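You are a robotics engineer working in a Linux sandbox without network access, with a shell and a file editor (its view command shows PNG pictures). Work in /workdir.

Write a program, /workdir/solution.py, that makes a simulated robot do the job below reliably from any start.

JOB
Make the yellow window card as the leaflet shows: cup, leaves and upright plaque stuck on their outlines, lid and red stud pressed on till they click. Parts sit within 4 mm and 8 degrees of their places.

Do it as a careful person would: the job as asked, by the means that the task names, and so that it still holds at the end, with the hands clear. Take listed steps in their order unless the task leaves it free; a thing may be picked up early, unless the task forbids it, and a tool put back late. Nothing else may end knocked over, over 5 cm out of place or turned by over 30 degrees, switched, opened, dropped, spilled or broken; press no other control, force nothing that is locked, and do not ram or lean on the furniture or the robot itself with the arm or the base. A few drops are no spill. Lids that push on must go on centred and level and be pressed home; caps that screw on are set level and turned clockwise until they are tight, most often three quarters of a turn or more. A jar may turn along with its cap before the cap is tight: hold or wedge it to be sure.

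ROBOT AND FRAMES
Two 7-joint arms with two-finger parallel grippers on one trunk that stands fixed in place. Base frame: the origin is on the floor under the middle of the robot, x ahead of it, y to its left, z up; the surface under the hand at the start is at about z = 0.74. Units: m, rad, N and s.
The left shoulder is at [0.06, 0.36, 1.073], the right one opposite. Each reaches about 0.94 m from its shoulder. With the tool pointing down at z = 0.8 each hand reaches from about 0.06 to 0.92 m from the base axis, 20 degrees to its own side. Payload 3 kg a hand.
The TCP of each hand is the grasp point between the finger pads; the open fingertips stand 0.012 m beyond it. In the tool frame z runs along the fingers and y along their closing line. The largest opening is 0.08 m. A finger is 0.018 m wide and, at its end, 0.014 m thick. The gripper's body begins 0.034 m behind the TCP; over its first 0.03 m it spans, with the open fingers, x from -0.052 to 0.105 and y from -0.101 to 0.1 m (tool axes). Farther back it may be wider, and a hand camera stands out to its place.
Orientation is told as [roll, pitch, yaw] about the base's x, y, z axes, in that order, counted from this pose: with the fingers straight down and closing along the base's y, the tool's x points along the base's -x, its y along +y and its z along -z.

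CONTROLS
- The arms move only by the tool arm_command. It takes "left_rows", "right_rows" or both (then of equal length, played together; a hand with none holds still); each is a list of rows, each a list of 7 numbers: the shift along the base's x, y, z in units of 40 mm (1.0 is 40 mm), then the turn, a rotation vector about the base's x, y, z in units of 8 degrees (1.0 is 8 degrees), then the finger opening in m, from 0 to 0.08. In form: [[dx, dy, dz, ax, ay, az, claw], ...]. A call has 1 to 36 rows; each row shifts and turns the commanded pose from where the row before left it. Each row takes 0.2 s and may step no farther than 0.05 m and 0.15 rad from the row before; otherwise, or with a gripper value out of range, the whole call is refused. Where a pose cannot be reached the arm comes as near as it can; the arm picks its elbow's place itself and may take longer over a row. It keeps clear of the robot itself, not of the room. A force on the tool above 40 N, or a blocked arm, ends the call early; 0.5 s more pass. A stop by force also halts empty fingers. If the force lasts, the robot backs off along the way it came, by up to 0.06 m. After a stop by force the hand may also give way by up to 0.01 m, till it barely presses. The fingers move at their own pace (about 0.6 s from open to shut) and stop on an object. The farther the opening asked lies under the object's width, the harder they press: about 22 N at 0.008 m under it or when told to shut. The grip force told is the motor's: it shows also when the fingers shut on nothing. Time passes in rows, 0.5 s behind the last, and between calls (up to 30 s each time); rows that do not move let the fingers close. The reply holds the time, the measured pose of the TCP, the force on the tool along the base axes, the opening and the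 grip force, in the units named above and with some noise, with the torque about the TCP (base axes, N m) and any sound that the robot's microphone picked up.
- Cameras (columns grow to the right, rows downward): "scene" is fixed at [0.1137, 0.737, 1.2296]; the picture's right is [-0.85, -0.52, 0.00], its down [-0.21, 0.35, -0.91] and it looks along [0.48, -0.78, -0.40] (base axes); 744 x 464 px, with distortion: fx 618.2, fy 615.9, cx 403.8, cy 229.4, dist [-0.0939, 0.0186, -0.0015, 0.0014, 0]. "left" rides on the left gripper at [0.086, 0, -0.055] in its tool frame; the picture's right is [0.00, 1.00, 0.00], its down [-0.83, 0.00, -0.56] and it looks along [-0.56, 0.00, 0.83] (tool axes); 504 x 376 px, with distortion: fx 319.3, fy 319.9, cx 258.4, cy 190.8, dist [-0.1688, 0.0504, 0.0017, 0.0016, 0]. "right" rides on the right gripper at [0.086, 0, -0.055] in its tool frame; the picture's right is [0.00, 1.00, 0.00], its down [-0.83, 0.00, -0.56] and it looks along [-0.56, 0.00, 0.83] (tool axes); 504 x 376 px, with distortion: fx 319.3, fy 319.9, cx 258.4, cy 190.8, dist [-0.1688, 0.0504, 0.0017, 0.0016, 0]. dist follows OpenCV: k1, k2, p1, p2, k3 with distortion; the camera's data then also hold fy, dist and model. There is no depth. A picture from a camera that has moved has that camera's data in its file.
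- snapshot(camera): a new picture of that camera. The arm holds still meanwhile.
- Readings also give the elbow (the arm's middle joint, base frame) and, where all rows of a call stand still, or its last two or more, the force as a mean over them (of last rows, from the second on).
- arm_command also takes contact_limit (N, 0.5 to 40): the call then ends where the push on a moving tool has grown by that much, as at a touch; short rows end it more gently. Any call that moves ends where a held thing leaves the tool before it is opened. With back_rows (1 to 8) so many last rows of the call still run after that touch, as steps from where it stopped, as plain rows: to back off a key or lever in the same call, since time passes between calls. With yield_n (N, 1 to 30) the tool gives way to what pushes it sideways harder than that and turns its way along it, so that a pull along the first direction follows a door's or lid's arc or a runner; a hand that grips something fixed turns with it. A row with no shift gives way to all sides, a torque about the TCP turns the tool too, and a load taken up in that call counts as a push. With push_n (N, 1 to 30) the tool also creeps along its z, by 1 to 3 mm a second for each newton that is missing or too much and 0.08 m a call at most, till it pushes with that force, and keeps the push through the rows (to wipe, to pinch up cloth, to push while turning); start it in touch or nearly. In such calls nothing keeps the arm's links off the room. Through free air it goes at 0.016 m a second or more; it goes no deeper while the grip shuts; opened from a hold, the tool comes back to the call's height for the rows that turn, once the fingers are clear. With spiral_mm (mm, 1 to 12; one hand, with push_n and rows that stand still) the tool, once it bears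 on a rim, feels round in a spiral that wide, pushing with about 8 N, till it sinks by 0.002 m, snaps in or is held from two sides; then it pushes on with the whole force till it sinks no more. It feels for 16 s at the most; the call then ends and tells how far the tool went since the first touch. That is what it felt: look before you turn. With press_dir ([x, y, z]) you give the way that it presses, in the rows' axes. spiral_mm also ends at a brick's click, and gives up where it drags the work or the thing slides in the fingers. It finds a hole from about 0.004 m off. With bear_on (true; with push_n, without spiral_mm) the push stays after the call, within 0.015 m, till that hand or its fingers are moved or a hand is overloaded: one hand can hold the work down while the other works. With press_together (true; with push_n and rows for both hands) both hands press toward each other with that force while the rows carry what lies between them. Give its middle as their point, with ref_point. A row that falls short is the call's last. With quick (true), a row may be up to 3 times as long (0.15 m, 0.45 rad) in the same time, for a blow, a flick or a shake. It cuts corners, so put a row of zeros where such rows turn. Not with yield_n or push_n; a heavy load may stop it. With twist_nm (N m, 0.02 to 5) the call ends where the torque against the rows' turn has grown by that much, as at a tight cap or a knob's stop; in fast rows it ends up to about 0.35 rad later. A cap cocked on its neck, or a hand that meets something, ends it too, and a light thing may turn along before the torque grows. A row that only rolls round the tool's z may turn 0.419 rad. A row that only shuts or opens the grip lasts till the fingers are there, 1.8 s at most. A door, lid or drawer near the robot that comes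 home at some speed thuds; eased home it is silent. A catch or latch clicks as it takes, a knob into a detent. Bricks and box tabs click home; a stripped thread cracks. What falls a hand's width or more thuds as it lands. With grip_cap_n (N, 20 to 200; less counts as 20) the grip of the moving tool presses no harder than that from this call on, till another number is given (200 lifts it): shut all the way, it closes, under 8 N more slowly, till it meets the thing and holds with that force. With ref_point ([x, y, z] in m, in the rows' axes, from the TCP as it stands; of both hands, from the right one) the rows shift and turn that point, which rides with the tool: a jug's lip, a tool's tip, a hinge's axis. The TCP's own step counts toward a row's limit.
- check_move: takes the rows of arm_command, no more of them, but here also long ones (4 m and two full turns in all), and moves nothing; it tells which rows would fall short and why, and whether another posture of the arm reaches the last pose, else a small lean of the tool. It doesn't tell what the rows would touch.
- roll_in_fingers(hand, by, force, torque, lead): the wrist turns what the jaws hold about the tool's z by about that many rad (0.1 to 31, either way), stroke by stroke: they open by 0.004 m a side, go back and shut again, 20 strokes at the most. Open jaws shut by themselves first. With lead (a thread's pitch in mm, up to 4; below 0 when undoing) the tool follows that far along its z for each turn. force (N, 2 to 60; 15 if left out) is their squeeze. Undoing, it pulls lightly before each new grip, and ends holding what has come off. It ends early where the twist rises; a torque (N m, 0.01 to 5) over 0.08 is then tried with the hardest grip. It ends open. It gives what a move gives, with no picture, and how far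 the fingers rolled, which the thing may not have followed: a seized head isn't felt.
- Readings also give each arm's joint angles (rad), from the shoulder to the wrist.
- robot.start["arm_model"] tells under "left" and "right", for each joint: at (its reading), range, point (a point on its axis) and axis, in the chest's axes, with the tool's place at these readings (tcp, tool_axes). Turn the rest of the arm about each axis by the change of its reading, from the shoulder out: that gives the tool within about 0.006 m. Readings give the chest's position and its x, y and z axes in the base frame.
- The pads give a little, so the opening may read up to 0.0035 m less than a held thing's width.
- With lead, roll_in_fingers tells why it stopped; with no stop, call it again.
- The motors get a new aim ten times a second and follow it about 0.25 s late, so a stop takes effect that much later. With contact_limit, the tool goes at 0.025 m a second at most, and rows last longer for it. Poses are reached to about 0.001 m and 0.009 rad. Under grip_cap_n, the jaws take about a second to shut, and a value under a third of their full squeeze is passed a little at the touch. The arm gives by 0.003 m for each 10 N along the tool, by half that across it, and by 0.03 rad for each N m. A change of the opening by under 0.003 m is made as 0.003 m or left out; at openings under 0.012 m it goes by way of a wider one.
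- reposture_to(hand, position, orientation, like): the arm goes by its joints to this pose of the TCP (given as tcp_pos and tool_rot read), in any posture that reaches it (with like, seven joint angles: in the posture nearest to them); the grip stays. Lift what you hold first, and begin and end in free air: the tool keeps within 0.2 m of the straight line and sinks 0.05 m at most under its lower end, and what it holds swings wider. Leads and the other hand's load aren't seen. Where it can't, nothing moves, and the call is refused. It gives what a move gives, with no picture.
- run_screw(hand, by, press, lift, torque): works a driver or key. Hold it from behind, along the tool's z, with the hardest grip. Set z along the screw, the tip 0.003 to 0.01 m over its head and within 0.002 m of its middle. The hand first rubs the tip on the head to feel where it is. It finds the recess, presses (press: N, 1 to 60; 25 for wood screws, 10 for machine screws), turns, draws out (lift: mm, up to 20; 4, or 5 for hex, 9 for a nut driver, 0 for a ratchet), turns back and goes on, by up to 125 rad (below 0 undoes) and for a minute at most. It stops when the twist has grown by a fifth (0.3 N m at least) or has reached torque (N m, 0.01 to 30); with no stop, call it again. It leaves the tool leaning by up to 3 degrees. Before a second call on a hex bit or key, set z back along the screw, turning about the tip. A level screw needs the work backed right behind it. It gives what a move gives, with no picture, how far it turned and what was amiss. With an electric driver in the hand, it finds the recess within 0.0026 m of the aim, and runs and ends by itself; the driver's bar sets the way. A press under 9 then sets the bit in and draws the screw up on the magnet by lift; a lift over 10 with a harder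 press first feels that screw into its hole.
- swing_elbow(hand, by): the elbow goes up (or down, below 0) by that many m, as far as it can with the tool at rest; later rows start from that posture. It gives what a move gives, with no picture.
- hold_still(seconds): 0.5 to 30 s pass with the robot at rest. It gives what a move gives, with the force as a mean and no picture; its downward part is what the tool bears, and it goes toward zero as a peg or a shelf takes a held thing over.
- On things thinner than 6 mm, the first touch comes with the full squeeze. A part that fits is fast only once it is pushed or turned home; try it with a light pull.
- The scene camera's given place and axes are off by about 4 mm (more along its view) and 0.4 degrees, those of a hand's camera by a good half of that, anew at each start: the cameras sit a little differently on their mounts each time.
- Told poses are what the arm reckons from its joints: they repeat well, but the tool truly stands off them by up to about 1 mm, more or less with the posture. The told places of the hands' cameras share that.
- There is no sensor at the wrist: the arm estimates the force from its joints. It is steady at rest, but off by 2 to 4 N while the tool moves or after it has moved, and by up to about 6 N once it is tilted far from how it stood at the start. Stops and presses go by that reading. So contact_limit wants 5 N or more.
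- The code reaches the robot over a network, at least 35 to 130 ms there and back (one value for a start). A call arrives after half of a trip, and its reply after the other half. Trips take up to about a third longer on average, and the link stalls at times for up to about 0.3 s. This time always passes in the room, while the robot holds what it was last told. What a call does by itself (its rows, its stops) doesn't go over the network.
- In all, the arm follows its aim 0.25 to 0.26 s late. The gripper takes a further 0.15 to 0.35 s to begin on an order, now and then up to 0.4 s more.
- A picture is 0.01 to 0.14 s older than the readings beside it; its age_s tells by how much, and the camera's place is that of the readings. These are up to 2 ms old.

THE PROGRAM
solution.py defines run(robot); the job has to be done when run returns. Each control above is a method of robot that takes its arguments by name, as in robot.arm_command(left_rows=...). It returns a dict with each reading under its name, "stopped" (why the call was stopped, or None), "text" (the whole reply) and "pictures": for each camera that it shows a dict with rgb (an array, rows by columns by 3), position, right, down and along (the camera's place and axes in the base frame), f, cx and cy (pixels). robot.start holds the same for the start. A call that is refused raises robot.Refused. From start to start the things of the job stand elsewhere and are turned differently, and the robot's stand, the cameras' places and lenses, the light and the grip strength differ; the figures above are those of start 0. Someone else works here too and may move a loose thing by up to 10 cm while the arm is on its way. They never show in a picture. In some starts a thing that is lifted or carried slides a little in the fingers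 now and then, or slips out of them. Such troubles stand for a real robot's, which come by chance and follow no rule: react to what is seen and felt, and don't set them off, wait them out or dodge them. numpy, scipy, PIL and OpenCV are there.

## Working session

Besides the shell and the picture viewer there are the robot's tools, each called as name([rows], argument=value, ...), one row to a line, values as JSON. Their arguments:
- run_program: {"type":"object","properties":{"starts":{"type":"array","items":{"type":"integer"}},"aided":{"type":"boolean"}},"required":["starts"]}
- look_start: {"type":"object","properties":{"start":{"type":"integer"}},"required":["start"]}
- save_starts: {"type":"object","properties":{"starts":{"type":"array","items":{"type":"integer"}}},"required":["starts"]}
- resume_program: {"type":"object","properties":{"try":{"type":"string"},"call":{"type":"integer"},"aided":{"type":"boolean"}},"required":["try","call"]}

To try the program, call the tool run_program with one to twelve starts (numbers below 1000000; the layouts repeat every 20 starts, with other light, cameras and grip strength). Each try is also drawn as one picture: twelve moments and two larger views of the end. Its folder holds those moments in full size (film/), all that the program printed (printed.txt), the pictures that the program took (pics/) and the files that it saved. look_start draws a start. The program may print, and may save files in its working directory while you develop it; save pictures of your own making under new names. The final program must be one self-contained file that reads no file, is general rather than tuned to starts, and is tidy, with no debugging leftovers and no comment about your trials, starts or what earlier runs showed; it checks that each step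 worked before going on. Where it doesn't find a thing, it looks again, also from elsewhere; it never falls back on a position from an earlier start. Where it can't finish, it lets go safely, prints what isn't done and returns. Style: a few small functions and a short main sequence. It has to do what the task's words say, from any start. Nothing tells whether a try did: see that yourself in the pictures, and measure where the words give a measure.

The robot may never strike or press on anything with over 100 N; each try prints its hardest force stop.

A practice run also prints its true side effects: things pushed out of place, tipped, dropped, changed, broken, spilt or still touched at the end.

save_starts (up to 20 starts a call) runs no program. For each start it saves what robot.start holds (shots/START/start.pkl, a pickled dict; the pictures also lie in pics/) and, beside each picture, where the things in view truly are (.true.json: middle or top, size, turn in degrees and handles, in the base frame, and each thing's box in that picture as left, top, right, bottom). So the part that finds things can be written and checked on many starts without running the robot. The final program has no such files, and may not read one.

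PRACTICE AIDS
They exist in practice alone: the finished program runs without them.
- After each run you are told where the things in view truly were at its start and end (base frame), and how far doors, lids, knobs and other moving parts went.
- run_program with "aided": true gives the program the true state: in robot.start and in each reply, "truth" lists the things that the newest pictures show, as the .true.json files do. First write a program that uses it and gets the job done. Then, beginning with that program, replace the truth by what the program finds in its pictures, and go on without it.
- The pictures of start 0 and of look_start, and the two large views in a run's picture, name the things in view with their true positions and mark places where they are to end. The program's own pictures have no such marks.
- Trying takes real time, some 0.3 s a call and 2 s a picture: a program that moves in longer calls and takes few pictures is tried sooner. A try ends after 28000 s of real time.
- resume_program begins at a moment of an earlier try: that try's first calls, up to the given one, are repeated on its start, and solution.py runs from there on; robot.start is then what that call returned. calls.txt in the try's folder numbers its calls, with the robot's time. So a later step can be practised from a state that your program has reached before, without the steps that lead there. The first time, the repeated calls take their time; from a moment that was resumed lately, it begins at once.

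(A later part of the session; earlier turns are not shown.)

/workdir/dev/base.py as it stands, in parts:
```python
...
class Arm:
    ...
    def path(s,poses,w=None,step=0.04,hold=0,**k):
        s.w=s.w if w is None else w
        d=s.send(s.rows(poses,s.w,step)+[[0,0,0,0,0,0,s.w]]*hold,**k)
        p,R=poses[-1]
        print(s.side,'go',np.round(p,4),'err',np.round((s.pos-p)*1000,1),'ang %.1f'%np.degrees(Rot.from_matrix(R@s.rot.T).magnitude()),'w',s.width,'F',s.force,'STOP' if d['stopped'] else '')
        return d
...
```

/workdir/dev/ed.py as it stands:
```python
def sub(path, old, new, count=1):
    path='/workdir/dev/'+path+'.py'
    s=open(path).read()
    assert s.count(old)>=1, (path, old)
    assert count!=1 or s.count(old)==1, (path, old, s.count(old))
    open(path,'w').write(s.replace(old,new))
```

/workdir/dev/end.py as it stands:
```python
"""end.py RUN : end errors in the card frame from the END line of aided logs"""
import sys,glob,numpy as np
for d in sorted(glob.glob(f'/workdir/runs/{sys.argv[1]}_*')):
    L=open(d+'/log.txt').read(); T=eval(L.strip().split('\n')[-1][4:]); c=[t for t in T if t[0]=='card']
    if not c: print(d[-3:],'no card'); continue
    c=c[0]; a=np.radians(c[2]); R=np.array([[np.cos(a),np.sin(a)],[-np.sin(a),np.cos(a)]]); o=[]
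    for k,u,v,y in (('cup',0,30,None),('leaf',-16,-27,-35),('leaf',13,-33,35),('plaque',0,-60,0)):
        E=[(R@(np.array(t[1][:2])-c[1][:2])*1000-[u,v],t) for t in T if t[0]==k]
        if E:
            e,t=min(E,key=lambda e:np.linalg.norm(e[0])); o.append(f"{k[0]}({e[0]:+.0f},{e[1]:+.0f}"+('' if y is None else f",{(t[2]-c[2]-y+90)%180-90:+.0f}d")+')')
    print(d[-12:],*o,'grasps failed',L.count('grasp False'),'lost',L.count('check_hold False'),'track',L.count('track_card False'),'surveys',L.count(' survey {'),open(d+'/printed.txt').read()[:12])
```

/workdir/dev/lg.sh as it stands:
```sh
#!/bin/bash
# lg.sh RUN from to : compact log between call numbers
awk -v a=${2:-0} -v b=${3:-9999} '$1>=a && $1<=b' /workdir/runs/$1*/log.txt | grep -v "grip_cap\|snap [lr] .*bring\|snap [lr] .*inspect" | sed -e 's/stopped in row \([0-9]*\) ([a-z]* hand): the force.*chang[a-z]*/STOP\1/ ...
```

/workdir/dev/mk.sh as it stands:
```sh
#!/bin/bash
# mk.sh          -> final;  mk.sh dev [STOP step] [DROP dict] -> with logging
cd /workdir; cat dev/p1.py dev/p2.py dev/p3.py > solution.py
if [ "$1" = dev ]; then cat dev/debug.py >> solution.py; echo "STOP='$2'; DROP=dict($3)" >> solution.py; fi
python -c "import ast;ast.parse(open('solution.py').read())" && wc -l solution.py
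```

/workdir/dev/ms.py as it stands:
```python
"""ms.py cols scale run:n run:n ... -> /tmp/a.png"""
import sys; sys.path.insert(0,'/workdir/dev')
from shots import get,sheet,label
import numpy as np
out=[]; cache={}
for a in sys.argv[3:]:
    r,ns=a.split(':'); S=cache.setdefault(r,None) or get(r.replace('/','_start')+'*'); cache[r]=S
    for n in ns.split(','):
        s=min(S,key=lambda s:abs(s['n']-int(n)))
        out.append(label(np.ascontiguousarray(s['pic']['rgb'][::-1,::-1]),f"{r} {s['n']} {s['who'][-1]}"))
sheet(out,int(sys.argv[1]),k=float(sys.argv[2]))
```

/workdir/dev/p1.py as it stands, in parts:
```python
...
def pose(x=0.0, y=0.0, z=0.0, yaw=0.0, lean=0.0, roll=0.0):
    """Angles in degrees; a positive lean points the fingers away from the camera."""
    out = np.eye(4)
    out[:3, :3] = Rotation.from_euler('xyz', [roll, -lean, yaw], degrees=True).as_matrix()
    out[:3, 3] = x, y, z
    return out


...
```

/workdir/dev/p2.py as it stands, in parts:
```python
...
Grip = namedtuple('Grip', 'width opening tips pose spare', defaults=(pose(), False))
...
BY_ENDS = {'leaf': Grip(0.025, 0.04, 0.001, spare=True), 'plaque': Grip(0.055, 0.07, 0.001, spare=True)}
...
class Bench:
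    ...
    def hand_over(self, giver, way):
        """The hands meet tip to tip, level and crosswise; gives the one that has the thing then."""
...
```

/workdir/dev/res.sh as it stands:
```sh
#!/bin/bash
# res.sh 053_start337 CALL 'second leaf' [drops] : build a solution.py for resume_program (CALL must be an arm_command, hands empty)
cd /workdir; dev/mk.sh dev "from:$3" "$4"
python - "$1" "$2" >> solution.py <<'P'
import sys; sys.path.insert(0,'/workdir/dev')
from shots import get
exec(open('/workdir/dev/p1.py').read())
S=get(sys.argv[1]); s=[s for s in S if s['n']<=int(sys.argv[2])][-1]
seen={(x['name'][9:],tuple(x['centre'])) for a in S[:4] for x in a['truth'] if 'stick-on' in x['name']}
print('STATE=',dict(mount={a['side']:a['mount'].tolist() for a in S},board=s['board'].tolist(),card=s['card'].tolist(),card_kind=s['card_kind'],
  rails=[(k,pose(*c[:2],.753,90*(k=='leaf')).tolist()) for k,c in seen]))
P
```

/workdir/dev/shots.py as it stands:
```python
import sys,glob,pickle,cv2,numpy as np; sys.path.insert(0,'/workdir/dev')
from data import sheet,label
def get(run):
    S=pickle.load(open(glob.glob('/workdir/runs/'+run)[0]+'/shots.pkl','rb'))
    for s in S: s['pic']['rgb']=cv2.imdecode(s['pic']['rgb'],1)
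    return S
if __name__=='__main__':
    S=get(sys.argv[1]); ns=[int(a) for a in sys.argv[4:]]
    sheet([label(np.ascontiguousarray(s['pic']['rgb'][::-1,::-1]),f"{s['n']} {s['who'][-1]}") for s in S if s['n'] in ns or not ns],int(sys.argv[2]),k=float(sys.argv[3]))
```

run_program(starts=[122,127,132,133,134,135,136,137,138,139,142,147], aided=true)

```text
start 122: the program ran to its end; ended at 497 s after 318 calls; force stops 0; side effects: none; picture: runs/102_start122/film.png
truly, at the start (base frame, m): yellow window card middle [0.683, 0.053, 0.754], turned 125.0 degrees; shaker cup middle [0.696, 0.394, 0.758], turned -10.0 degrees; gold shaker bead middle [0.862, 0.366, 0.754], turned 59.0 degrees; gold shaker bead middle [0.767, 0.312, 0.754], turned -109.0 degrees; gold shaker bead middle [0.755, 0.19, 0.754], turned -44.0 degrees; stick-on leaf middle [0.83, -0.135, 0.761], turned -90.0 degrees; stick-on leaf middle [0.83, -0.205, 0.761], turned -90.0 degrees; stick-on plaque middle [0.75, -0.17, 0.761], turned -90.0 degrees; shaker lid middle [0.593, 0.242, 0.755], turned -97.0 degrees; red press stud middle [0.675, -0.213, 0.755], turned -146.0 degrees; yellow window card cover middle [0.747, -0.023, 0.76], turned to 11.0 degrees (shut 180.0, open 0.0); pink project board middle [0.74, 0.065, 0.749], turned -90.0 degrees
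truly, at the end (base frame, m): yellow window card middle [0.676, -0.031, 0.754], turned -91.0 degrees; shaker cup middle [0.707, -0.031, 0.759], turned 139.0 degrees; gold shaker bead middle [0.718, -0.037, 0.759], turned -152.0 degrees; gold shaker bead middle [0.708, -0.02, 0.759], turned 41.0 degrees; gold shaker bead middle [0.697, -0.038, 0.759], turned 105.0 degrees; stick-on leaf middle [0.643, -0.044, 0.756], turned -55.0 degrees; stick-on leaf middle [0.65, -0.015, 0.756], turned -125.0 degrees; stick-on plaque middle [0.615, -0.03, 0.756], turned -91.0 degrees; shaker lid middle [0.707, -0.031, 0.766], turned 48.0 degrees; red press stud middle [0.656, -0.068, 0.758], turned -56.0 degrees
truly, parts that move: yellow window card cover turns from 180 (shut) to 0 (open) degrees: 11 at the start, 11 to 180.1 on the way, 179.7 at the end
The card is made.

start 127: the program ran to its end; ended at 478 s after 318 calls; force stops 0; side effects: none; picture: runs/102_start127/film.png
truly, at the start (base frame, m): yellow window card middle [0.546, 0.185, 0.755], turned -171.0 degrees; shaker cup middle [0.495, 0.318, 0.758], turned 45.0 degrees; gold shaker bead middle [0.419, 0.092, 0.754], turned -84.0 degrees; gold shaker bead middle [0.539, 0.442, 0.754], turned 131.0 degrees; gold shaker bead middle [0.671, 0.315, 0.754], turned 45.0 degrees; stick-on leaf middle [0.63, -0.135, 0.761], turned -90.0 degrees; stick-on leaf middle [0.63, -0.205, 0.761], turned -90.0 degrees; stick-on plaque middle [0.55, -0.17, 0.761], turned -90.0 degrees; shaker lid middle [0.64, 0.411, 0.755], turned 122.0 degrees; red press stud middle [0.713, -0.256, 0.745], turned -75.0 degrees; yellow window card cover middle [0.642, 0.209, 0.762], turned to 11.0 degrees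 (shut 180.0, open 0.0); pink project board middle [0.54, 0.065, 0.749], turned -90.0 degrees; window card leaflet middle [0.875, -0.013, 0.873], turned -94.0 degrees
truly, at the end (base frame, m): yellow window card middle [0.587, -0.03, 0.754], turned -91.0 degrees; shaker cup middle [0.616, -0.031, 0.759], turned 123.0 degrees; gold shaker bead middle [0.627, -0.034, 0.759], turned -5.0 degrees; gold shaker bead middle [0.616, -0.019, 0.759], turned -150.0 degrees; gold shaker bead middle [0.608, -0.037, 0.759], turned 83.0 degrees; stick-on leaf middle [0.552, -0.041, 0.756], turned 124.0 degrees; stick-on leaf middle [0.56, -0.013, 0.756], turned -127.0 degrees; stick-on plaque middle [0.525, -0.028, 0.756], turned -91.0 degrees; shaker lid middle [0.616, -0.03, 0.766], turned -159.0 degrees; red press stud middle [0.566, -0.066, 0.758], turned 15.0 degrees; pink project board middle [0.54, 0.065, 0.749], turned -90.0 degrees
truly, parts that move: yellow window card cover turns from 180 (shut) to 0 (open) degrees: 11 at the start, 11 to 180.1 on the way, 179.7 at the end
The card is made.

start 132: the program ran to its end; ended at 513 s after 322 calls; force stops 0; side effects: none; picture: runs/102_start132/film.png
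truly, at the start (base frame, m): yellow window card middle [0.67, -0.135, 0.754], turned -90.0 degrees; shaker cup middle [0.616, 0.076, 0.758], turned -79.0 degrees; gold shaker bead middle [0.684, 0.087, 0.756], turned -132.0 degrees; gold shaker bead middle [0.533, 0.176, 0.754], turned -29.0 degrees; gold shaker bead middle [0.768, -0.094, 0.754], turned 36.0 degrees; stick-on leaf middle [0.73, -0.285, 0.761], turned -90.0 degrees; stick-on leaf middle [0.73, -0.355, 0.761], turned -90.0 degrees; stick-on plaque middle [0.65, -0.32, 0.761], turned -90.0 degrees; shaker lid middle [0.771, 0.075, 0.755], turned -43.0 degrees; red press stud middle [0.568, -0.082, 0.755], turned -99.0 degrees; yellow window card cover middle [0.661, -0.036, 0.76], turned to 11.0 degrees (shut 180.0, open 0.0); pink project board middle [0.64, -0.085, 0.749], turned -90.0 degrees
truly, at the end (base frame, m): yellow window card middle [0.628, -0.04, 0.754], turned -90.0 degrees; shaker cup middle [0.657, -0.04, 0.759], turned -78.0 degrees; gold shaker bead middle [0.653, -0.031, 0.759], turned -132.0 degrees; gold shaker bead middle [0.665, -0.043, 0.759], turned -42.0 degrees; gold shaker bead middle [0.65, -0.048, 0.759], turned 40.0 degrees; stick-on leaf middle [0.594, -0.052, 0.756], turned 125.0 degrees; stick-on leaf middle [0.602, -0.023, 0.756], turned -125.0 degrees; stick-on plaque middle [0.566, -0.04, 0.756], turned -90.0 degrees; shaker lid middle [0.657, -0.04, 0.765], turned -44.0 degrees; red press stud middle [0.608, -0.077, 0.758], turned -10.0 degrees
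truly, parts that move: yellow window card cover turns from 180 (shut) to 0 (open) degrees: 11 at the start, 11 to 180.1 on the way, 179.7 at the end
The card is made.

start 133: the program ran to its end; ended at 492 s after 319 calls; force stops 0; side effects: none; picture: runs/102_start133/film.png
truly, at the start (base frame, m): yellow window card middle [0.668, 0.103, 0.754], turned 100.0 degrees; shaker cup middle [0.649, 0.382, 0.758], turned 176.0 degrees; gold shaker bead middle [0.535, 0.147, 0.754], turned -14.0 degrees; gold shaker bead middle [0.751, 0.232, 0.754], turned -85.0 degrees; gold shaker bead middle [0.508, 0.274, 0.754], turned 2.0 degrees; stick-on leaf middle [0.73, -0.185, 0.761], turned -90.0 degrees; stick-on leaf middle [0.73, -0.255, 0.761], turned -90.0 degrees; stick-on plaque middle [0.65, -0.22, 0.761], turned -90.0 degrees; shaker lid middle [0.548, 0.339, 0.755], turned -166.0 degrees; red press stud middle [0.629, -0.098, 0.755], turned -156.0 degrees; pink project board middle [0.64, 0.015, 0.749], turned -90.0 degrees; yellow window card cover middle [0.694, 0.007, 0.76], turned to 11.0 degrees (shut 180.0, open 0.0)
truly, at the end (base frame, m): yellow window card middle [0.625, -0.036, 0.754], turned -89.0 degrees; shaker cup middle [0.655, -0.037, 0.759], turned -8.0 degrees; gold shaker bead middle [0.665, -0.038, 0.759], turned 159.0 degrees; gold shaker bead middle [0.657, -0.024, 0.759], turned 85.0 degrees; gold shaker bead middle [0.647, -0.041, 0.759], turned 173.0 degrees; stick-on leaf middle [0.598, -0.019, 0.756], turned -125.0 degrees; stick-on leaf middle [0.591, -0.048, 0.756], turned 126.0 degrees; stick-on plaque middle [0.563, -0.036, 0.756], turned -89.0 degrees; shaker lid middle [0.655, -0.037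, 0.765], turned 4.0 degrees; red press stud middle [0.605, -0.073, 0.758], turned -65.0 degrees
truly, parts that move: yellow window card cover turns from 180 (shut) to 0 (open) degrees: 11 at the start, 11 to 180.1 on the way, 179.7 at the end
The card is made.

start 134: the program ran to its end; ended at 476 s after 301 calls; force stops 0; side effects: none; picture: runs/102_start134/film.png
truly, at the start (base frame, m): yellow window card middle [0.663, -0.042, 0.754], turned -21.0 degrees; shaker cup middle [0.677, 0.384, 0.758], turned 174.0 degrees; gold shaker bead middle [0.66, 0.256, 0.754], turned 7.0 degrees; gold shaker bead middle [0.532, 0.364, 0.754], turned -153.0 degrees; gold shaker bead middle [0.515, 0.275, 0.754], turned -112.0 degrees; stick-on leaf middle [0.68, -0.185, 0.761], turned -90.0 degrees; stick-on leaf middle [0.68, -0.255, 0.761], turned -90.0 degrees; stick-on plaque middle [0.6, -0.22, 0.761], turned -90.0 degrees; shaker lid middle [0.723, 0.278, 0.755], turned -88.0 degrees; red press stud middle [0.709, -0.19, 0.755], turned 101.0 degrees; yellow window card cover middle [0.567, -0.014, 0.76], turned to 11.0 degrees (shut 180.0, open 0.0); pink project board middle [0.59, 0.015, 0.749], turned -90.0 degrees
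truly, at the end (base frame, m): yellow window card middle [0.629, -0.032, 0.754], turned -88.0 degrees; shaker cup middle [0.659, -0.031, 0.76], turned 105.0 degrees; gold shaker bead middle [0.666, -0.023, 0.759], turned -63.0 degrees; gold shaker bead middle [0.664, -0.039, 0.759], turned 139.0 degrees; gold shaker bead middle [0.649, -0.032, 0.759], turned -177.0 degrees; stick-on leaf middle [0.596, -0.046, 0.756], turned 127.0 degrees; stick-on leaf middle [0.603, -0.015, 0.756], turned -123.0 degrees; stick-on plaque middle [0.567, -0.034, 0.756], turned -88.0 degrees; shaker lid middle [0.659, -0.031, 0.766], turned -157.0 degrees; red press stud middle [0.61, -0.069, 0.758], turned -164.0 degrees
truly, parts that move: yellow window card cover turns from 180 (shut) to 0 (open) degrees: 11 at the start, 11 to 180.1 on the way, 179.7 at the end
The card is made.

start 135: the program ran to its end; ended at 514 s after 327 calls; force stops 0; side effects: none; picture: runs/102_start135/film.png
truly, at the start (base frame, m): yellow window card middle [0.713, 0.079, 0.754], turned 38.0 degrees; shaker cup middle [0.756, 0.252, 0.76], turned -105.0 degrees; gold shaker bead middle [0.845, 0.223, 0.754], turned 159.0 degrees; gold shaker bead middle [0.726, 0.371, 0.754], turned 9.0 degrees; gold shaker bead middle [0.871, 0.026, 0.744], turned -65.0 degrees; stick-on leaf middle [0.78, -0.185, 0.761], turned -90.0 degrees; stick-on leaf middle [0.78, -0.255, 0.761], turned -90.0 degrees; stick-on plaque middle [0.7, -0.22, 0.761], turned -90.0 degrees; shaker lid middle [0.585, 0.16, 0.755], turned 180.0 degrees; red press stud middle [0.603, -0.243, 0.755], turned -40.0 degrees; yellow window card cover middle [0.641, 0.011, 0.76], turned to 11.0 degrees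 (shut 180.0, open 0.0); pink project board middle [0.69, 0.015, 0.749], turned -90.0 degrees
truly, at the end (base frame, m): yellow window card middle [0.625, -0.036, 0.754], turned -89.0 degrees; shaker cup middle [0.655, -0.035, 0.759], turned 130.0 degrees; gold shaker bead middle [0.653, -0.025, 0.759], turned 27.0 degrees; gold shaker bead middle [0.667, -0.037, 0.759], turned -121.0 degrees; gold shaker bead middle [0.649, -0.042, 0.759], turned 19.0 degrees; stick-on leaf middle [0.594, -0.05, 0.756], turned 127.0 degrees; stick-on leaf middle [0.599, -0.02, 0.756], turned -124.0 degrees; stick-on plaque middle [0.564, -0.038, 0.756], turned -89.0 degrees; shaker lid middle [0.655, -0.036, 0.766], turned 50.0 degrees; red press stud middle [0.606, -0.074, 0.758], turned 51.0 degrees
truly, parts that move: yellow window card cover turns from 180 (shut) to 0 (open) degrees: 11 at the start, 11 to 180.1 on the way, 179.7 at the end
The card is made.

start 136: the program ran to its end; ended at 1431 s after 785 calls; force stops 0; side effects: none; picture: runs/102_start136/film.png
truly, at the start (base frame, m): yellow window card middle [0.58, 0.003, 0.754], turned 120.0 degrees; shaker cup middle [0.767, 0.386, 0.758], turned -80.0 degrees; gold shaker bead middle [0.763, 0.241, 0.754], turned 94.0 degrees; gold shaker bead middle [0.706, 0.386, 0.754], turned -45.0 degrees; gold shaker bead middle [0.643, 0.14, 0.754], turned -94.0 degrees; stick-on leaf middle [0.73, -0.185, 0.761], turned -90.0 degrees; stick-on leaf middle [0.73, -0.255, 0.761], turned -90.0 degrees; stick-on plaque middle [0.65, -0.22, 0.761], turned -90.0 degrees; shaker lid middle [0.665, 0.298, 0.755], turned -174.0 degrees; red press stud middle [0.495, -0.247, 0.755],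 turned -148.0 degrees; yellow window card cover middle [0.637, -0.079, 0.76], turned to 11.0 degrees (shut 180.0, open 0.0); pink project board middle [0.64, 0.015, 0.749], turned -90.0 degrees; window card leaflet middle [0.92, -0.032, 0.873], turned -89.0 degrees
truly, at the end (base frame, m): yellow window card middle [0.624, -0.036, 0.754], turned -92.0 degrees; shaker cup middle [0.655, -0.037, 0.759], turned 69.0 degrees; gold shaker bead middle [0.667, -0.033, 0.759], turned 78.0 degrees; gold shaker bead middle [0.654, -0.024, 0.759], turned 52.0 degrees; stick-on leaf middle [0.598, -0.019, 0.756], turned -126.0 degrees; stick-on leaf middle [0.654, -0.158, 0.756], turned -103.0 degrees; stick-on plaque middle [0.629, -0.22, 0.752], turned -101.0 degrees; shaker lid middle [0.654, -0.036, 0.766], turned -25.0 degrees; red press stud middle [0.603, -0.072, 0.758], turned -59.0 degrees
truly, parts that move: yellow window card cover turns from 180 (shut) to 0 (open) degrees: 11 at the start, 11 to 180.1 on the way, 179.7 at the end
Not done: second leaf, plaque (no leaf is in sight).

start 137: the program ran to its end; ended at 458 s after 301 calls; force stops 0; side effects: none; picture: runs/102_start137/film.png
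truly, at the start (base frame, m): yellow window card middle [0.493, 0.051, 0.754], turned 114.0 degrees; shaker cup middle [0.732, 0.421, 0.758], turned -67.0 degrees; gold shaker bead middle [0.589, 0.402, 0.754], turned 174.0 degrees; gold shaker bead middle [0.549, 0.192, 0.754], turned -114.0 degrees; gold shaker bead middle [0.471, 0.205, 0.754], turned -34.0 degrees; stick-on leaf middle [0.68, -0.135, 0.761], turned -90.0 degrees; stick-on leaf middle [0.68, -0.205, 0.761], turned -90.0 degrees; stick-on plaque middle [0.6, -0.17, 0.761], turned -90.0 degrees; shaker lid middle [0.699, 0.056, 0.755], turned -111.0 degrees; red press stud middle [0.49, -0.22, 0.755], turned 93.0 degrees; pink project board middle [0.59, 0.065, 0.749], turned -90.0 degrees; yellow window card cover middle [0.542, -0.036, 0.76], turned to 11.0 degrees (shut 180.0, open 0.0)
truly, at the end (base frame, m): yellow window card middle [0.623, -0.028, 0.754], turned -91.0 degrees; shaker cup middle [0.653, -0.028, 0.76], turned 92.0 degrees; gold shaker bead middle [0.654, -0.017, 0.759], turned -26.0 degrees; gold shaker bead middle [0.645, -0.034, 0.759], turned 45.0 degrees; gold shaker bead middle [0.665, -0.033, 0.759], turned 125.0 degrees; stick-on leaf middle [0.591, -0.039, 0.756], turned 124.0 degrees; stick-on leaf middle [0.597, -0.01, 0.756], turned -126.0 degrees; stick-on plaque middle [0.561, -0.027, 0.756], turned -91.0 degrees; shaker lid middle [0.653, -0.028, 0.766], turned 48.0 degrees; red press stud middle [0.602, -0.065, 0.758], turned -175.0 degrees
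truly, parts that move: yellow window card cover turns from 180 (shut) to 0 (open) degrees: 11 at the start, 11 to 180.1 on the way, 179.7 at the end
The card is made.

start 138: the program ran to its end; ended at 607 s after 377 calls; force stops 0; side effects: none; picture: runs/102_start138/film.png
truly, at the start (base frame, m): yellow window card middle [0.651, 0.028, 0.754], turned 178.0 degrees; shaker cup middle [0.506, 0.077, 0.758], turned -155.0 degrees; gold shaker bead middle [0.517, 0.24, 0.754], turned -57.0 degrees; gold shaker bead middle [0.621, 0.456, 0.754], turned -148.0 degrees; gold shaker bead middle [0.516, -0.019, 0.754], turned -51.0 degrees; stick-on leaf middle [0.73, -0.135, 0.761], turned -90.0 degrees; stick-on leaf middle [0.73, -0.205, 0.761], turned -90.0 degrees; stick-on plaque middle [0.65, -0.17, 0.761], turned -90.0 degrees; shaker lid middle [0.779, 0.237, 0.755], turned -174.0 degrees; red press stud middle [0.592, -0.094, 0.755], turned -26.0 degrees; pink project board middle [0.64, 0.065, 0.749], turned -90.0 degrees; yellow window card cover middle [0.75, 0.033, 0.76], turned to 11.0 degrees (shut 180.0, open 0.0)
truly, at the end (base frame, m): yellow window card middle [0.624, -0.03, 0.754], turned -87.0 degrees; shaker cup middle [0.655, -0.028, 0.759], turned -63.0 degrees; gold shaker bead middle [0.664, -0.036, 0.759], turned 39.0 degrees; gold shaker bead middle [0.656, -0.018, 0.759], turned -57.0 degrees; gold shaker bead middle [0.644, -0.033, 0.759], turned 41.0 degrees; stick-on leaf middle [0.592, -0.044, 0.756], turned 128.0 degrees; stick-on leaf middle [0.596, -0.014, 0.756], turned -122.0 degrees; stick-on plaque middle [0.562, -0.032, 0.756], turned -87.0 degrees; shaker lid middle [0.655, -0.028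, 0.766], turned -81.0 degrees; red press stud middle [0.606, -0.068, 0.758], turned 67.0 degrees
truly, parts that move: yellow window card cover turns from 180 (shut) to 0 (open) degrees: 11 at the start, 11 to 180.1 on the way, 179.7 at the end
The card is made.

start 139: the program ran to its end; ended at 510 s after 333 calls; force stops 0; side effects: none; picture: runs/102_start139/film.png
truly, at the start (base frame, m): yellow window card middle [0.709, 0.054, 0.754], turned -72.0 degrees; shaker cup middle [0.654, 0.369, 0.758], turned 76.0 degrees; gold shaker bead middle [0.839, 0.092, 0.754], turned -62.0 degrees; gold shaker bead middle [0.552, 0.022, 0.754], turned 147.0 degrees; gold shaker bead middle [0.534, 0.133, 0.754], turned -95.0 degrees; stick-on leaf middle [0.78, -0.135, 0.761], turned -90.0 degrees; stick-on leaf middle [0.78, -0.205, 0.761], turned -90.0 degrees; stick-on plaque middle [0.7, -0.17, 0.761], turned -90.0 degrees; shaker lid middle [0.797, 0.42, 0.755], turned 36.0 degrees; red press stud middle [0.591, -0.19, 0.755], turned -8.0 degrees; yellow window card cover middle [0.671, 0.146, 0.76], turned to 11.0 degrees (shut 180.0, open 0.0); pink project board middle [0.69, 0.065, 0.749], turned -90.0 degrees
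truly, at the end (base frame, m): yellow window card middle [0.63, -0.03, 0.754], turned -89.0 degrees; shaker cup middle [0.661, -0.03, 0.759], turned 56.0 degrees; gold shaker bead middle [0.659, -0.018, 0.759], turned -60.0 degrees; gold shaker bead middle [0.669, -0.034, 0.759], turned 136.0 degrees; gold shaker bead middle [0.65, -0.036, 0.759], turned -116.0 degrees; stick-on leaf middle [0.598, -0.043, 0.756], turned 126.0 degrees; stick-on leaf middle [0.603, -0.014, 0.756], turned -124.0 degrees; stick-on plaque middle [0.57, -0.031, 0.756], turned -89.0 degrees; shaker lid middle [0.661, -0.03, 0.766], turned 16.0 degrees; red press stud middle [0.611, -0.067, 0.758], turned 118.0 degrees
truly, parts that move: yellow window card cover turns from 180 (shut) to 0 (open) degrees: 11 at the start, 11 to 180.1 on the way, 179.7 at the end
The card is made.

start 142: the program ran to its end; ended at 515 s after 343 calls; force stops 0; side effects: none; picture: runs/102_start142/film.png
truly, at the start (base frame, m): yellow window card middle [0.683, 0.053, 0.754], turned 125.0 degrees; shaker cup middle [0.696, 0.394, 0.758], turned -10.0 degrees; gold shaker bead middle [0.862, 0.366, 0.754], turned 59.0 degrees; gold shaker bead middle [0.767, 0.312, 0.754], turned -109.0 degrees; gold shaker bead middle [0.755, 0.19, 0.754], turned -44.0 degrees; stick-on leaf middle [0.83, -0.135, 0.761], turned -90.0 degrees; stick-on leaf middle [0.83, -0.205, 0.761], turned -90.0 degrees; stick-on plaque middle [0.75, -0.17, 0.761], turned -90.0 degrees; shaker lid middle [0.593, 0.242, 0.755], turned -97.0 degrees; red press stud middle [0.675, -0.213, 0.755], turned -146.0 degrees; pink project board middle [0.74, 0.065, 0.749], turned -90.0 degrees; yellow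 window card cover middle [0.747, -0.023, 0.76], turned to 11.0 degrees (shut 180.0, open 0.0)
truly, at the end (base frame, m): yellow window card middle [0.677, -0.033, 0.754], turned -91.0 degrees; shaker cup middle [0.706, -0.033, 0.76], turned 128.0 degrees; gold shaker bead middle [0.715, -0.042, 0.759], turned -165.0 degrees; gold shaker bead middle [0.707, -0.024, 0.759], turned 40.0 degrees; gold shaker bead middle [0.697, -0.04, 0.759], turned 104.0 degrees; stick-on leaf middle [0.645, -0.046, 0.756], turned 126.0 degrees; stick-on leaf middle [0.65, -0.016, 0.756], turned -126.0 degrees; stick-on plaque middle [0.614, -0.032, 0.756], turned -91.0 degrees; shaker lid middle [0.706, -0.033, 0.766], turned 51.0 degrees; red press stud middle [0.656, -0.07, 0.758], turned -56.0 degrees
truly, parts that move: yellow window card cover turns from 180 (shut) to 0 (open) degrees: 11 at the start, 11 to 180.1 on the way, 179.7 at the end
The card is made.

start 147: the program ran to its end; ended at 488 s after 318 calls; force stops 0; side effects: none; picture: runs/102_start147/film.png
truly, at the start (base frame, m): yellow window card middle [0.546, 0.185, 0.755], turned -171.0 degrees; shaker cup middle [0.495, 0.318, 0.758], turned 45.0 degrees; gold shaker bead middle [0.419, 0.092, 0.754], turned -84.0 degrees; gold shaker bead middle [0.539, 0.442, 0.754], turned 131.0 degrees; gold shaker bead middle [0.671, 0.315, 0.754], turned 45.0 degrees; stick-on leaf middle [0.63, -0.135, 0.761], turned -90.0 degrees; stick-on leaf middle [0.63, -0.205, 0.761], turned -90.0 degrees; stick-on plaque middle [0.55, -0.17, 0.761], turned -90.0 degrees; shaker lid middle [0.64, 0.411, 0.755], turned 122.0 degrees; red press stud middle [0.713, -0.256, 0.745],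 turned -75.0 degrees; pink project board middle [0.54, 0.065, 0.749], turned -90.0 degrees; yellow window card cover middle [0.642, 0.209, 0.762], turned to 11.0 degrees (shut 180.0, open 0.0); window card leaflet middle [0.875, -0.013, 0.873], turned -94.0 degrees
truly, at the end (base frame, m): yellow window card middle [0.582, -0.035, 0.754], turned -89.0 degrees; shaker cup middle [0.611, -0.035, 0.759], turned 126.0 degrees; gold shaker bead middle [0.622, -0.041, 0.759], turned -2.0 degrees; gold shaker bead middle [0.612, -0.025, 0.759], turned -149.0 degrees; gold shaker bead middle [0.602, -0.042, 0.759], turned 87.0 degrees; stick-on leaf middle [0.549, -0.049, 0.756], turned 126.0 degrees; stick-on leaf middle [0.555, -0.02, 0.756], turned -124.0 degrees; stick-on plaque middle [0.521, -0.035, 0.756], turned -90.0 degrees; shaker lid middle [0.611, -0.035, 0.766], turned -156.0 degrees; red press stud middle [0.562, -0.073, 0.758], turned 16.0 degrees; pink project board middle [0.54, 0.065, 0.749], turned -90.0 degrees; yellow window card cover middle [0.573, -0.035, 0.753], turned to 179.7 degrees (shut 180.0, open 0.0)
truly, parts that move: yellow window card cover turns from 180 (shut) to 0 (open) degrees: 11 at the start, 11 to 180.1 on the way, 179.7 at the end
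The card is made.
```

```bash
cd /workdir
python dev/end.py 102; n=$(grep "step second" runs/102_start136/log.txt | cut -d' ' -f1); dev/lg.sh 102_start136 $n 999 210 | grep -v "track_card True\|repost\|  snap\|   [lr] c\|push_n" | sed -n 1,70p
```

```text
102_start122 c(-1,+1) l(+0,+1,+1d) l(+1,+0,+1d) p(+0,-1,+0d) grasps failed 0 lost 0 track 0 surveys 1 The card is 
102_start127 c(+0,-1) l(-1,-0,-1d) l(-1,-2,+0d) p(-1,-2,+0d) grasps failed 0 lost 0 track 0 surveys 1 The card is 
102_start132 c(+0,-1) l(-1,+1,+0d) l(-1,-1,+0d) p(-0,-2,+0d) grasps failed 1 lost 0 track 0 surveys 1 The card is 
102_start133 c(+2,-0) l(-1,+0,-1d) l(-2,-1,+0d) p(-1,-2,+0d) grasps failed 0 lost 0 track 0 surveys 1 The card is 
102_start134 c(+0,+0) l(-2,+2,+0d) l(-0,-0,+0d) p(-0,-2,+0d) grasps failed 0 lost 0 track 0 surveys 1 The card is 
102_start135 c(-0,+0) l(-0,+1,+0d) l(+0,+2,+1d) p(+1,-1,+0d) grasps failed 0 lost 1 track 0 surveys 2 The card is 
102_start136 c(-0,+1) l(-0,+0,+1d) l(-29,+6,-69d) p(+184,+71,-9d) grasps failed 0 lost 2 track 0 surveys 22 Not done: se
102_start137 c(-1,-0) l(-2,+1,+0d) l(-1,+1,+0d) p(+0,-2,+0d) grasps failed 0 lost 0 track 0 surveys 1 The card is 
102_start138 c(-0,+1) l(-1,-0,+0d) l(-1,+0,+0d) p(-1,-2,+0d) grasps failed 1 lost 1 track 0 surveys 3 The card is 
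102_start139 c(+1,+1) l(-0,+0,+0d) l(-1,+1,+0d) p(-0,-0,+0d) grasps failed 0 lost 1 track 0 surveys 2 The card is 
102_start142 c(-1,-1) l(-1,-0,+0d) l(+1,+1,+2d) p(+0,-3,+0d) grasps failed 1 lost 0 track 0 surveys 1 The card is 
102_start147 c(+1,-1) l(+1,+0,+0d) l(+0,-0,+0d) p(-1,-1,-1d) grasps failed 0 lost 0 track 0 surveys 1 The card is 
294 inspect leaf 1.0 [-0.3 0.1 -0.1][0.1 0.1 0]Terr[0.3 -0.7 1.5] yaw-126.0
294 === step second leaf
310 survey {'cup': 1, 'lid': 1, 'bead': 3, 'stud': 2, 'leaf': 1, 'plaque': 1} card [622.1 -35.9 750.9][-91.4 0.4 0.2]
316 turn leaf [654.5 -158.6 750.0][167.0 0 0] edge True -> [([0.596, 018, 0.756], -126.0, 0), ([0.654, -0.158, 0.756], -103.0, 90)]
332 survey {'cup': 1, 'lid': 1, 'bead': 3, 'stud': 1, 'leaf': 1, 'plaque': 1} card [622.4 -36.6 751.5][-91.6 -0.2 0.1]
342 turn leaf [654.4 -158.4 750.0][166.5 0 0] edge True -> [([0.596, 018, 0.756], -126.0, 0), ([0.654, -0.158, 0.756], -103.0, 90)]
354 survey {'cup': 1, 'lid': 1, 'bead': 3, 'stud': 1, 'leaf': 1, 'plaque': 1} card [622.4 -36.6 751.5][-91.6 -0.2 0.1]
360 turn leaf [654.7 -158.5 750.0][167.2 0 0] edge True -> [([0.596, 018, 0.756], -126.0, 0), ([0.654, -0.158, 0.756], -103.0, 90)]
376 survey {'cup': 1, 'lid': 1, 'bead': 3, 'stud': 1, 'leaf': 1, 'plaque': 1} card [622.0 -36.0 750.9][-91.4 0.4 0.2]
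382 turn leaf [654.4 -158.4 750.0][166.8 0 0] edge True -> [([0.596, 018, 0.756], -126.0, 0), ([0.654, -0.158, 0.756], -103.0, 90)]
398 survey {'cup': 1, 'lid': 1, 'bead': 3, 'stud': 1, 'leaf': 1, 'plaque': 1} card [622.4 -36.3 751.6][-91.6 -0.2 0.1]
408 turn leaf [654.7 -159.0 750.0][166.6 0 0] edge True -> [([0.596, 018, 0.756], -126.0, 0), ([0.654, -0.158, 0.756], -103.0, 90)]
420 survey {'cup': 1, 'lid': 1, 'bead': 3, 'stud': 1, 'leaf': 1, 'plaque': 1} card [622.4 -36.3 751.6][-91.6 -0.2 0.1]
430 turn leaf [654.7 -159.0 750.0][166.5 0 0] edge True -> [([0.596, 018, 0.756], -126.0, 0), ([0.654, -0.158, 0.756], -103.0, 90)]
441 card_stays False Terr[0.4 -0.1 -32.3] yaw-92.0
452 inspect lid 0.82 [-0.4 0.1 0][0 0 -0.1]Terr[0.4 -0.1 1.7] yaw-25.0
459 inspect lid 1.0 [-0.4 0.1 -0.1][0 0 -0.2]Terr[0.4 0.3 1.9] yaw-25.0
475 survey {'cup': 0, 'lid': 1, 'bead': 3, 'stud': 1, 'leaf': 1, 'plaque': 1} card [622.5 85.0 751.3][-91.5 0.3 0.1]
491 survey {'cup': 0, 'lid': 1, 'bead': 3, 'stud': 1, 'leaf': 1, 'plaque': 1} card [622.4 84.8 751.3][-91.5 0.3 0.1]
497 turn leaf [654.8 -158.7 750.0][167.2 0 0] edge True -> [([0.597, 0.102, 0.756], -126.0, 0), ([0.654, -0.158, 0.756], -103.0, 90)]
513 survey {'cup': 0, 'lid': 1, 'bead': 3, 'stud': 1, 'leaf': 1, 'plaque': 1} card [622.3 85.1 751.7][-91.5 0.2 0.1]
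519 turn leaf [654.6 -159.0 750.0][166.4 0 0] edge True -> [([0.597, 0.102, 0.756], -126.0, 0), ([0.654, -0.158, 0.756], -103.0, 90)]
535 survey {'cup': 0, 'lid': 1, 'bead': 3, 'stud': 1, 'leaf': 1, 'plaque': 1} card [623.1 84.5 751.3][-91.4 0.5 0.1]
545 turn leaf [654.5 -158.4 750.0][167.0 0 0] edge True -> [([0.597, 0.102, 0.756], -126.0, 0), ([0.654, -0.158, 0.756], -103.0, 90)]
557 survey {'cup': 0, 'lid': 1, 'bead': 3, 'stud': 1, 'leaf': 1, 'plaque': 1} card [622.6 84.8 751.2][-91.4 0.3 0.1]
567 turn leaf [654.7 -158.6 750.0][166.9 0 0] edge True -> [([0.597, 0.102, 0.756], -126.0, 0), ([0.654, -0.158, 0.756], -103.0, 90)]
579 survey {'cup': 0, 'lid': 1, 'bead': 3, 'stud': 1, 'leaf': 1, 'plaque': 1} card [622.3 84.9 751.8][-91.5 0.2 0.2]
585 turn leaf [654.5 -158.4 750.0][167.0 0 0] edge True -> [([0.597, 0.102, 0.756], -126.0, 0), ([0.654, -0.158, 0.756], -103.0, 90)]
601 survey {'cup': 0, 'lid': 1, 'bead': 3, 'stud': 1, 'leaf': 1, 'plaque': 1} card [623.1 84.6 751.3][-91.4 0.5 0.1]
607 turn leaf [654.5 -158.5 750.0][166.8 0 0] edge True -> [([0.597, 0.102, 0.756], -126.0, 0), ([0.654, -0.158, 0.756], -103.0, 90)]
618 card_stays False Terr[-1.2 0.7 -33.2] yaw-92.0
629 inspect lid 0.8 [-0.1 0.2 0][0 -0.1 -0.1]Terr[-1.0 0.3 1.0] yaw-25.0
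636 inspect lid 1.0 [-0.1 0.3 -0.1][0 -0.1 -0.1]Terr[-0.8 -0.4 0.8] yaw-25.0
648 survey {'cup': 1, 'lid': 1, 'bead': 3, 'stud': 2, 'leaf': 1, 'plaque': 1} card [624.0 -36.2 750.9][-91.5 0.4 0.2]
664 survey {'cup': 1, 'lid': 1, 'bead': 3, 'stud': 1, 'leaf': 1, 'plaque': 1} card [623.7 -36.0 750.9][-91.5 0.4 0.1]
674 turn leaf [654.7 -158.6 750.0][166.9 0 0] edge True -> [([0.598, 019, 0.756], -126.0, 0), ([0.654, -0.158, 0.756], -103.0, 90)]
686 survey {'cup': 1, 'lid': 1, 'bead': 3, 'stud': 1, 'leaf': 1, 'plaque': 1} card [624.3 -36.8 751.7][-91.6 -0.2 0.1]
692 turn leaf [654.8 -158.5 750.0][167.0 0 0] edge True -> [([0.598, 019, 0.756], -126.0, 0), ([0.654, -0.158, 0.756], -103.0, 90)]
708 survey {'cup': 1, 'lid': 1, 'bead': 3, 'stud': 1, 'leaf': 1, 'plaque': 1} card [624.3 -36.8 751.7][-91.6 -0.2 0.1]
718 turn leaf [654.7 -158.6 750.0][166.7 0 0] edge True -> [([0.598, 019, 0.756], -126.0, 0), ([0.654, -0.158, 0.756], -103.0, 90)]
730 survey {'cup': 1, 'lid': 1, 'bead': 3, 'stud': 1, 'leaf': 1, 'plaque': 1} card [624.0 -36.4 750.9][-91.5 0.4 0.2]
736 turn leaf [654.5 -158.7 750.0][167.0 0 0] edge True -> [([0.598, 019, 0.756], -126.0, 0), ([0.654, -0.158, 0.756], -103.0, 90)]
752 survey {'cup': 1, 'lid': 1, 'bead': 3, 'stud': 1, 'leaf': 1, 'plaque': 1} card [624.3 -36.9 751.6][-91.7 -0.2 0.1]
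762 turn leaf [654.8 -158.7 750.0][166.9 0 0] edge True -> [([0.598, 019, 0.756], -126.0, 0), ([0.654, -0.158, 0.756], -103.0, 90)]
774 survey {'cup': 1, 'lid': 1, 'bead': 3, 'stud': 1, 'leaf': 1, 'plaque': 1} card [624.3 -36.9 751.6][-91.7 -0.2 0.1]
780 turn leaf [654.8 -158.8 750.0][167.0 0 0] edge True -> [([0.598, 019, 0.756], -126.0, 0), ([0.654, -0.158, 0.756], -103.0, 90)]
```

```bash
cd /workdir; dev/lg.sh 102_start136 205 320 200 | grep -v "track_card True\|repost\|push_n" | sed -n 1,70p; python dev/ms.py 3 1.0 102/136:308,312,334
```

```text
205   snap r shut_card/is_shut
205 is_shut True
205 === step stud
207   snap r press_stud/pick
209   snap r pick/grasp
211     r c8 z 0.7662 w 0.032 F [0.5, 0.5, 3.7]  
213 grasp True right stud [495.5 -247.0 750.1][0 0 0] grip [ 0. 12.  0.] 
215 check_hold True stud [0.47, 0.28, 0.28] [-3.6 0.5 -15.4][0 -13.1 -0.1] Terr[0.4 0.3 0.6] yaw-58.0 tilt1
217 check_hold True stud [0.6, 0.28, 0.28] [-3.2 0.5 -15.5][0 -13.6 0] Terr[-0.1 0.6 0.6] yaw-57.0 tilt1
219     r c6 z 0.7709 w 0.016 F [1.2, 2.2, 2.5] STOP9 
220     r c25 z 0.7674 w 0.016 F [2.3, 3.0, 1.6] STOP10 snap
226 inspect stud 0.95 [0.1 -0.1 0][0 0 0]Terr[-0.2 -0.4 1.9] yaw-59.0
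227 === step first leaf
232   snap r fetch/pick
234   snap r pick/grasp
236     r c8 z 0.7711 w 0.0282 F [0.8, 1.7, 2.0]  
238 grasp True right leaf [730.3 -255.3 759.8][90.3 0 0] grip [ 0. -0.  0.] 
239 STOPTEXT stopped in row 8 (right hand): the held thing left the tool; the commanded pose is now the measured one [0.637, 0939, 0.8066] [0.122, 0.674, 0.321, 1.866, -0.335, 0.648, -0.492] [0.3132, 
239     r {} z 0.8066 w 0 F [2.0, 2.2, 1.5] stopped in row 8 (right hand): the held thing left the tool; 
243 check_hold False None [1.0, 1.0, 1.0] [0 0 -12.0][0 0 0] 
245 inspect leaf 0 
251   snap l locate/survey
253   snap l locate/survey
259   snap r locate/survey
261   snap r locate/survey
261 survey {'cup': 1, 'lid': 1, 'bead': 3, 'stud': 1, 'leaf': 1, 'plaque': 1} card [621.5 -36.7 750.8][-91.4 0.4 0.2]
263   snap r locate/turn_up
266     r c8 z 0.7755 w 0.04 F [-0.4, 3.4, 2.7] STOP4 
267 turn leaf [654.8 -158.7 750.0][166.9 0 0] edge True -> [([0.73, -0.185, 0.761], -90.0, 0), ([0.654, -0.158, 0.756], -103.0, 90)]
269   snap r fetch/pick
271   snap r pick/grasp
273     r c8 z 0.7721 w 0.0282 F [0.4, 4.2, 2.3]  
275 grasp True right leaf [730.2 -185.3 759.8][90.1 0 0] grip [ 0. -0.  0.] 
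277 check_hold True leaf [0.75, 0.81, 0.09] [-0.8 0.4 -12.9][-0.1 -1.2 0] Terr[-0.4 0 1.0] yaw-126.0 tilt1
279 check_hold True leaf [0.62, 0.66, 0.03] [-0.7 0.4 -12.9][0 -1.2 -0.1] Terr[-0.1 0 1.4] yaw-126.0 tilt1
281     r c6 z 0.767 w 0.0112 F [0.5, 1.5, 2.7] STOP9 
287 inspect leaf 1.0 [-0.3 0.1 -0.1][0.1 0 0]Terr[-0.2 -0.3 1.4] yaw-126.0
290     r c6 z 0.7708 w 0 F [-1.4, 2.7, 2.6] STOP9 
294 inspect leaf 1.0 [-0.3 0.1 -0.1][0.1 0.1 0]Terr[0.3 -0.7 1.5] yaw-126.0
294 === step second leaf
300   snap l locate/survey
302   snap l locate/survey
308   snap r locate/survey
310   snap r locate/survey
310 survey {'cup': 1, 'lid': 1, 'bead': 3, 'stud': 2, 'leaf': 1, 'plaque': 1} card [622.1 -35.9 750.9][-91.4 0.4 0.2]
312   snap r locate/turn_up
315     r c8 z 0.7742 w 0.0394 F [1.8, 3.7, 0.6] STOP5 
316 turn leaf [654.5 -158.6 750.0][167.0 0 0] edge True -> [([0.596, 018, 0.756], -126.0, 0), ([0.654, -0.158, 0.756], -103.0, 90)]
```

View /tmp/a.png

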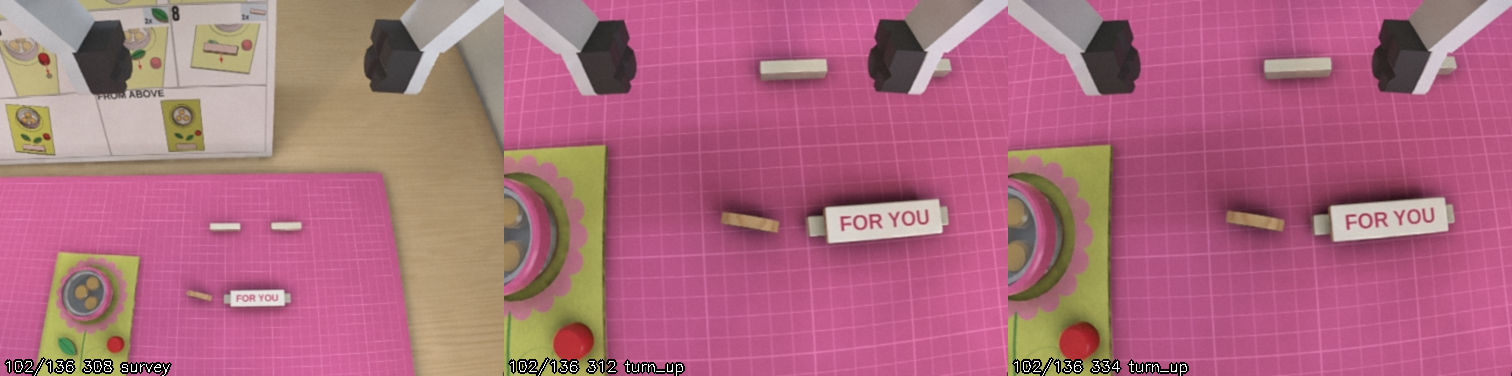

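```bash
cd /workdir; cat > /tmp/e.py <<'E'
import sys; sys.path.insert(0,'dev')
from ed import sub
sub('p2','''BY_ENDS = {'leaf': Grip(0.025, 0.04, 0.001, spare=True), 'plaque': Grip(0.055, 0.07, 0.001, spare=True)}
BY_SIDES = Grip(0.0135, 0.028, 0.001, pose(yaw=90))
''','''BY_ENDS = {'leaf': Grip(0.025, 0.04, 0.001), 'plaque': Grip(0.055, 0.07, 0.001)}
BY_SIDES, BY_FACES = Grip(0.0135, 0.028, 0.001, pose(yaw=90)), Grip(0.005, 0.018, 0.003, pose(yaw=90), True)
''')
sub('p2','''        """Lays a thing down that stands on its edge; else turns it over from hand to hand."""
        ways = [way._replace(pose=way.pose @ pose(x)) for way in (BY_ENDS[kind], BY_SIDES)[:2 - on_edge]
                for x in (0, -0.004, 0.004) if way.spare or not x]
''','''        """Turns a thing over from hand to hand; one on its edge is laid down, or first moved clear."""
        ways = [BY_ENDS[kind]._replace(pose=pose(x), spare=not on_edge) for x in (0, -0.004, 0.004)]
        ways.append(BY_FACES if on_edge else BY_SIDES)
''')
sub('p2','''        if on_edge:
            hand.held = pose(0, 0, -0.018, lean=40)
        else:
            hand = self.hand_over(hand, BY_SIDES if grip.spare else BY_ENDS[kind])
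            thing = pose(0.55, 0.03 * hand.sign)
''','''        if not on_edge:
            hand = self.hand_over(hand, BY_SIDES if grip.spare else BY_ENDS[kind])
            thing = pose(0.55, 0.03 * hand.sign)
        elif not grip.spare:
            hand.held = pose(0, 0, -0.018, lean=40)
''')
E
python /tmp/e.py; sed -n 293,297p runs/102_start136/calls.txt; dev/res.sh 102_start136 295 'second leaf'
```

```text
293 475.5 s arm_command
294 475.6 s snapshot
295 479.3 s arm_command
296 481.3 s reposture_to
297 482.7 s arm_command
1359 solution.py
```

resume_program(try="102_start136", call=295, aided=true)

```text
start 136: the program ran to its end; ended at 916 s after 252 calls; force stops 0; side effects: none; picture: runs/103_start136/film.png
truly, at the start (base frame, m): yellow window card middle [0.58, 0.003, 0.754], turned 120.0 degrees; shaker cup middle [0.767, 0.386, 0.758], turned -80.0 degrees; gold shaker bead middle [0.763, 0.241, 0.754], turned 94.0 degrees; gold shaker bead middle [0.706, 0.386, 0.754], turned -45.0 degrees; gold shaker bead middle [0.643, 0.14, 0.754], turned -94.0 degrees; stick-on leaf middle [0.73, -0.185, 0.761], turned -90.0 degrees; stick-on leaf middle [0.73, -0.255, 0.761], turned -90.0 degrees; stick-on plaque middle [0.65, -0.22, 0.761], turned -90.0 degrees; shaker lid middle [0.665, 0.298, 0.755], turned -174.0 degrees; red press stud middle [0.495, -0.247, 0.755], turned -148.0 degrees; yellow window card cover middle [0.637, -0.079, 0.76], turned to 11.0 degrees (shut 180.0, open 0.0); pink project board middle [0.64, 0.015, 0.749], turned -90.0 degrees; window card leaflet middle [0.92, -0.032, 0.873], turned -89.0 degrees
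truly, at the end (base frame, m): yellow window card middle [0.623, -0.032, 0.754], turned -93.0 degrees; shaker cup middle [0.653, -0.034, 0.759], turned 67.0 degrees; gold shaker bead middle [0.642, -0.04, 0.759], turned -121.0 degrees; gold shaker bead middle [0.664, -0.039, 0.759], turned 68.0 degrees; gold shaker bead middle [0.654, -0.027, 0.759], turned 49.0 degrees; stick-on leaf middle [0.597, -0.014, 0.756], turned -128.0 degrees; stick-on leaf middle [0.59, -0.045, 0.756], turned 122.0 degrees; stick-on plaque middle [0.562, -0.028, 0.756], turned -94.0 degrees; shaker lid middle [0.653, -0.034, 0.766], turned -27.0 degrees; red press stud middle [0.601, -0.068, 0.758], turned -61.0 degrees
truly, parts that move: yellow window card cover turns from 180 (shut) to 0 (open) degrees: 11 at the start, 11 to 180.1 on the way, 179.7 at the end
The card is made.
```

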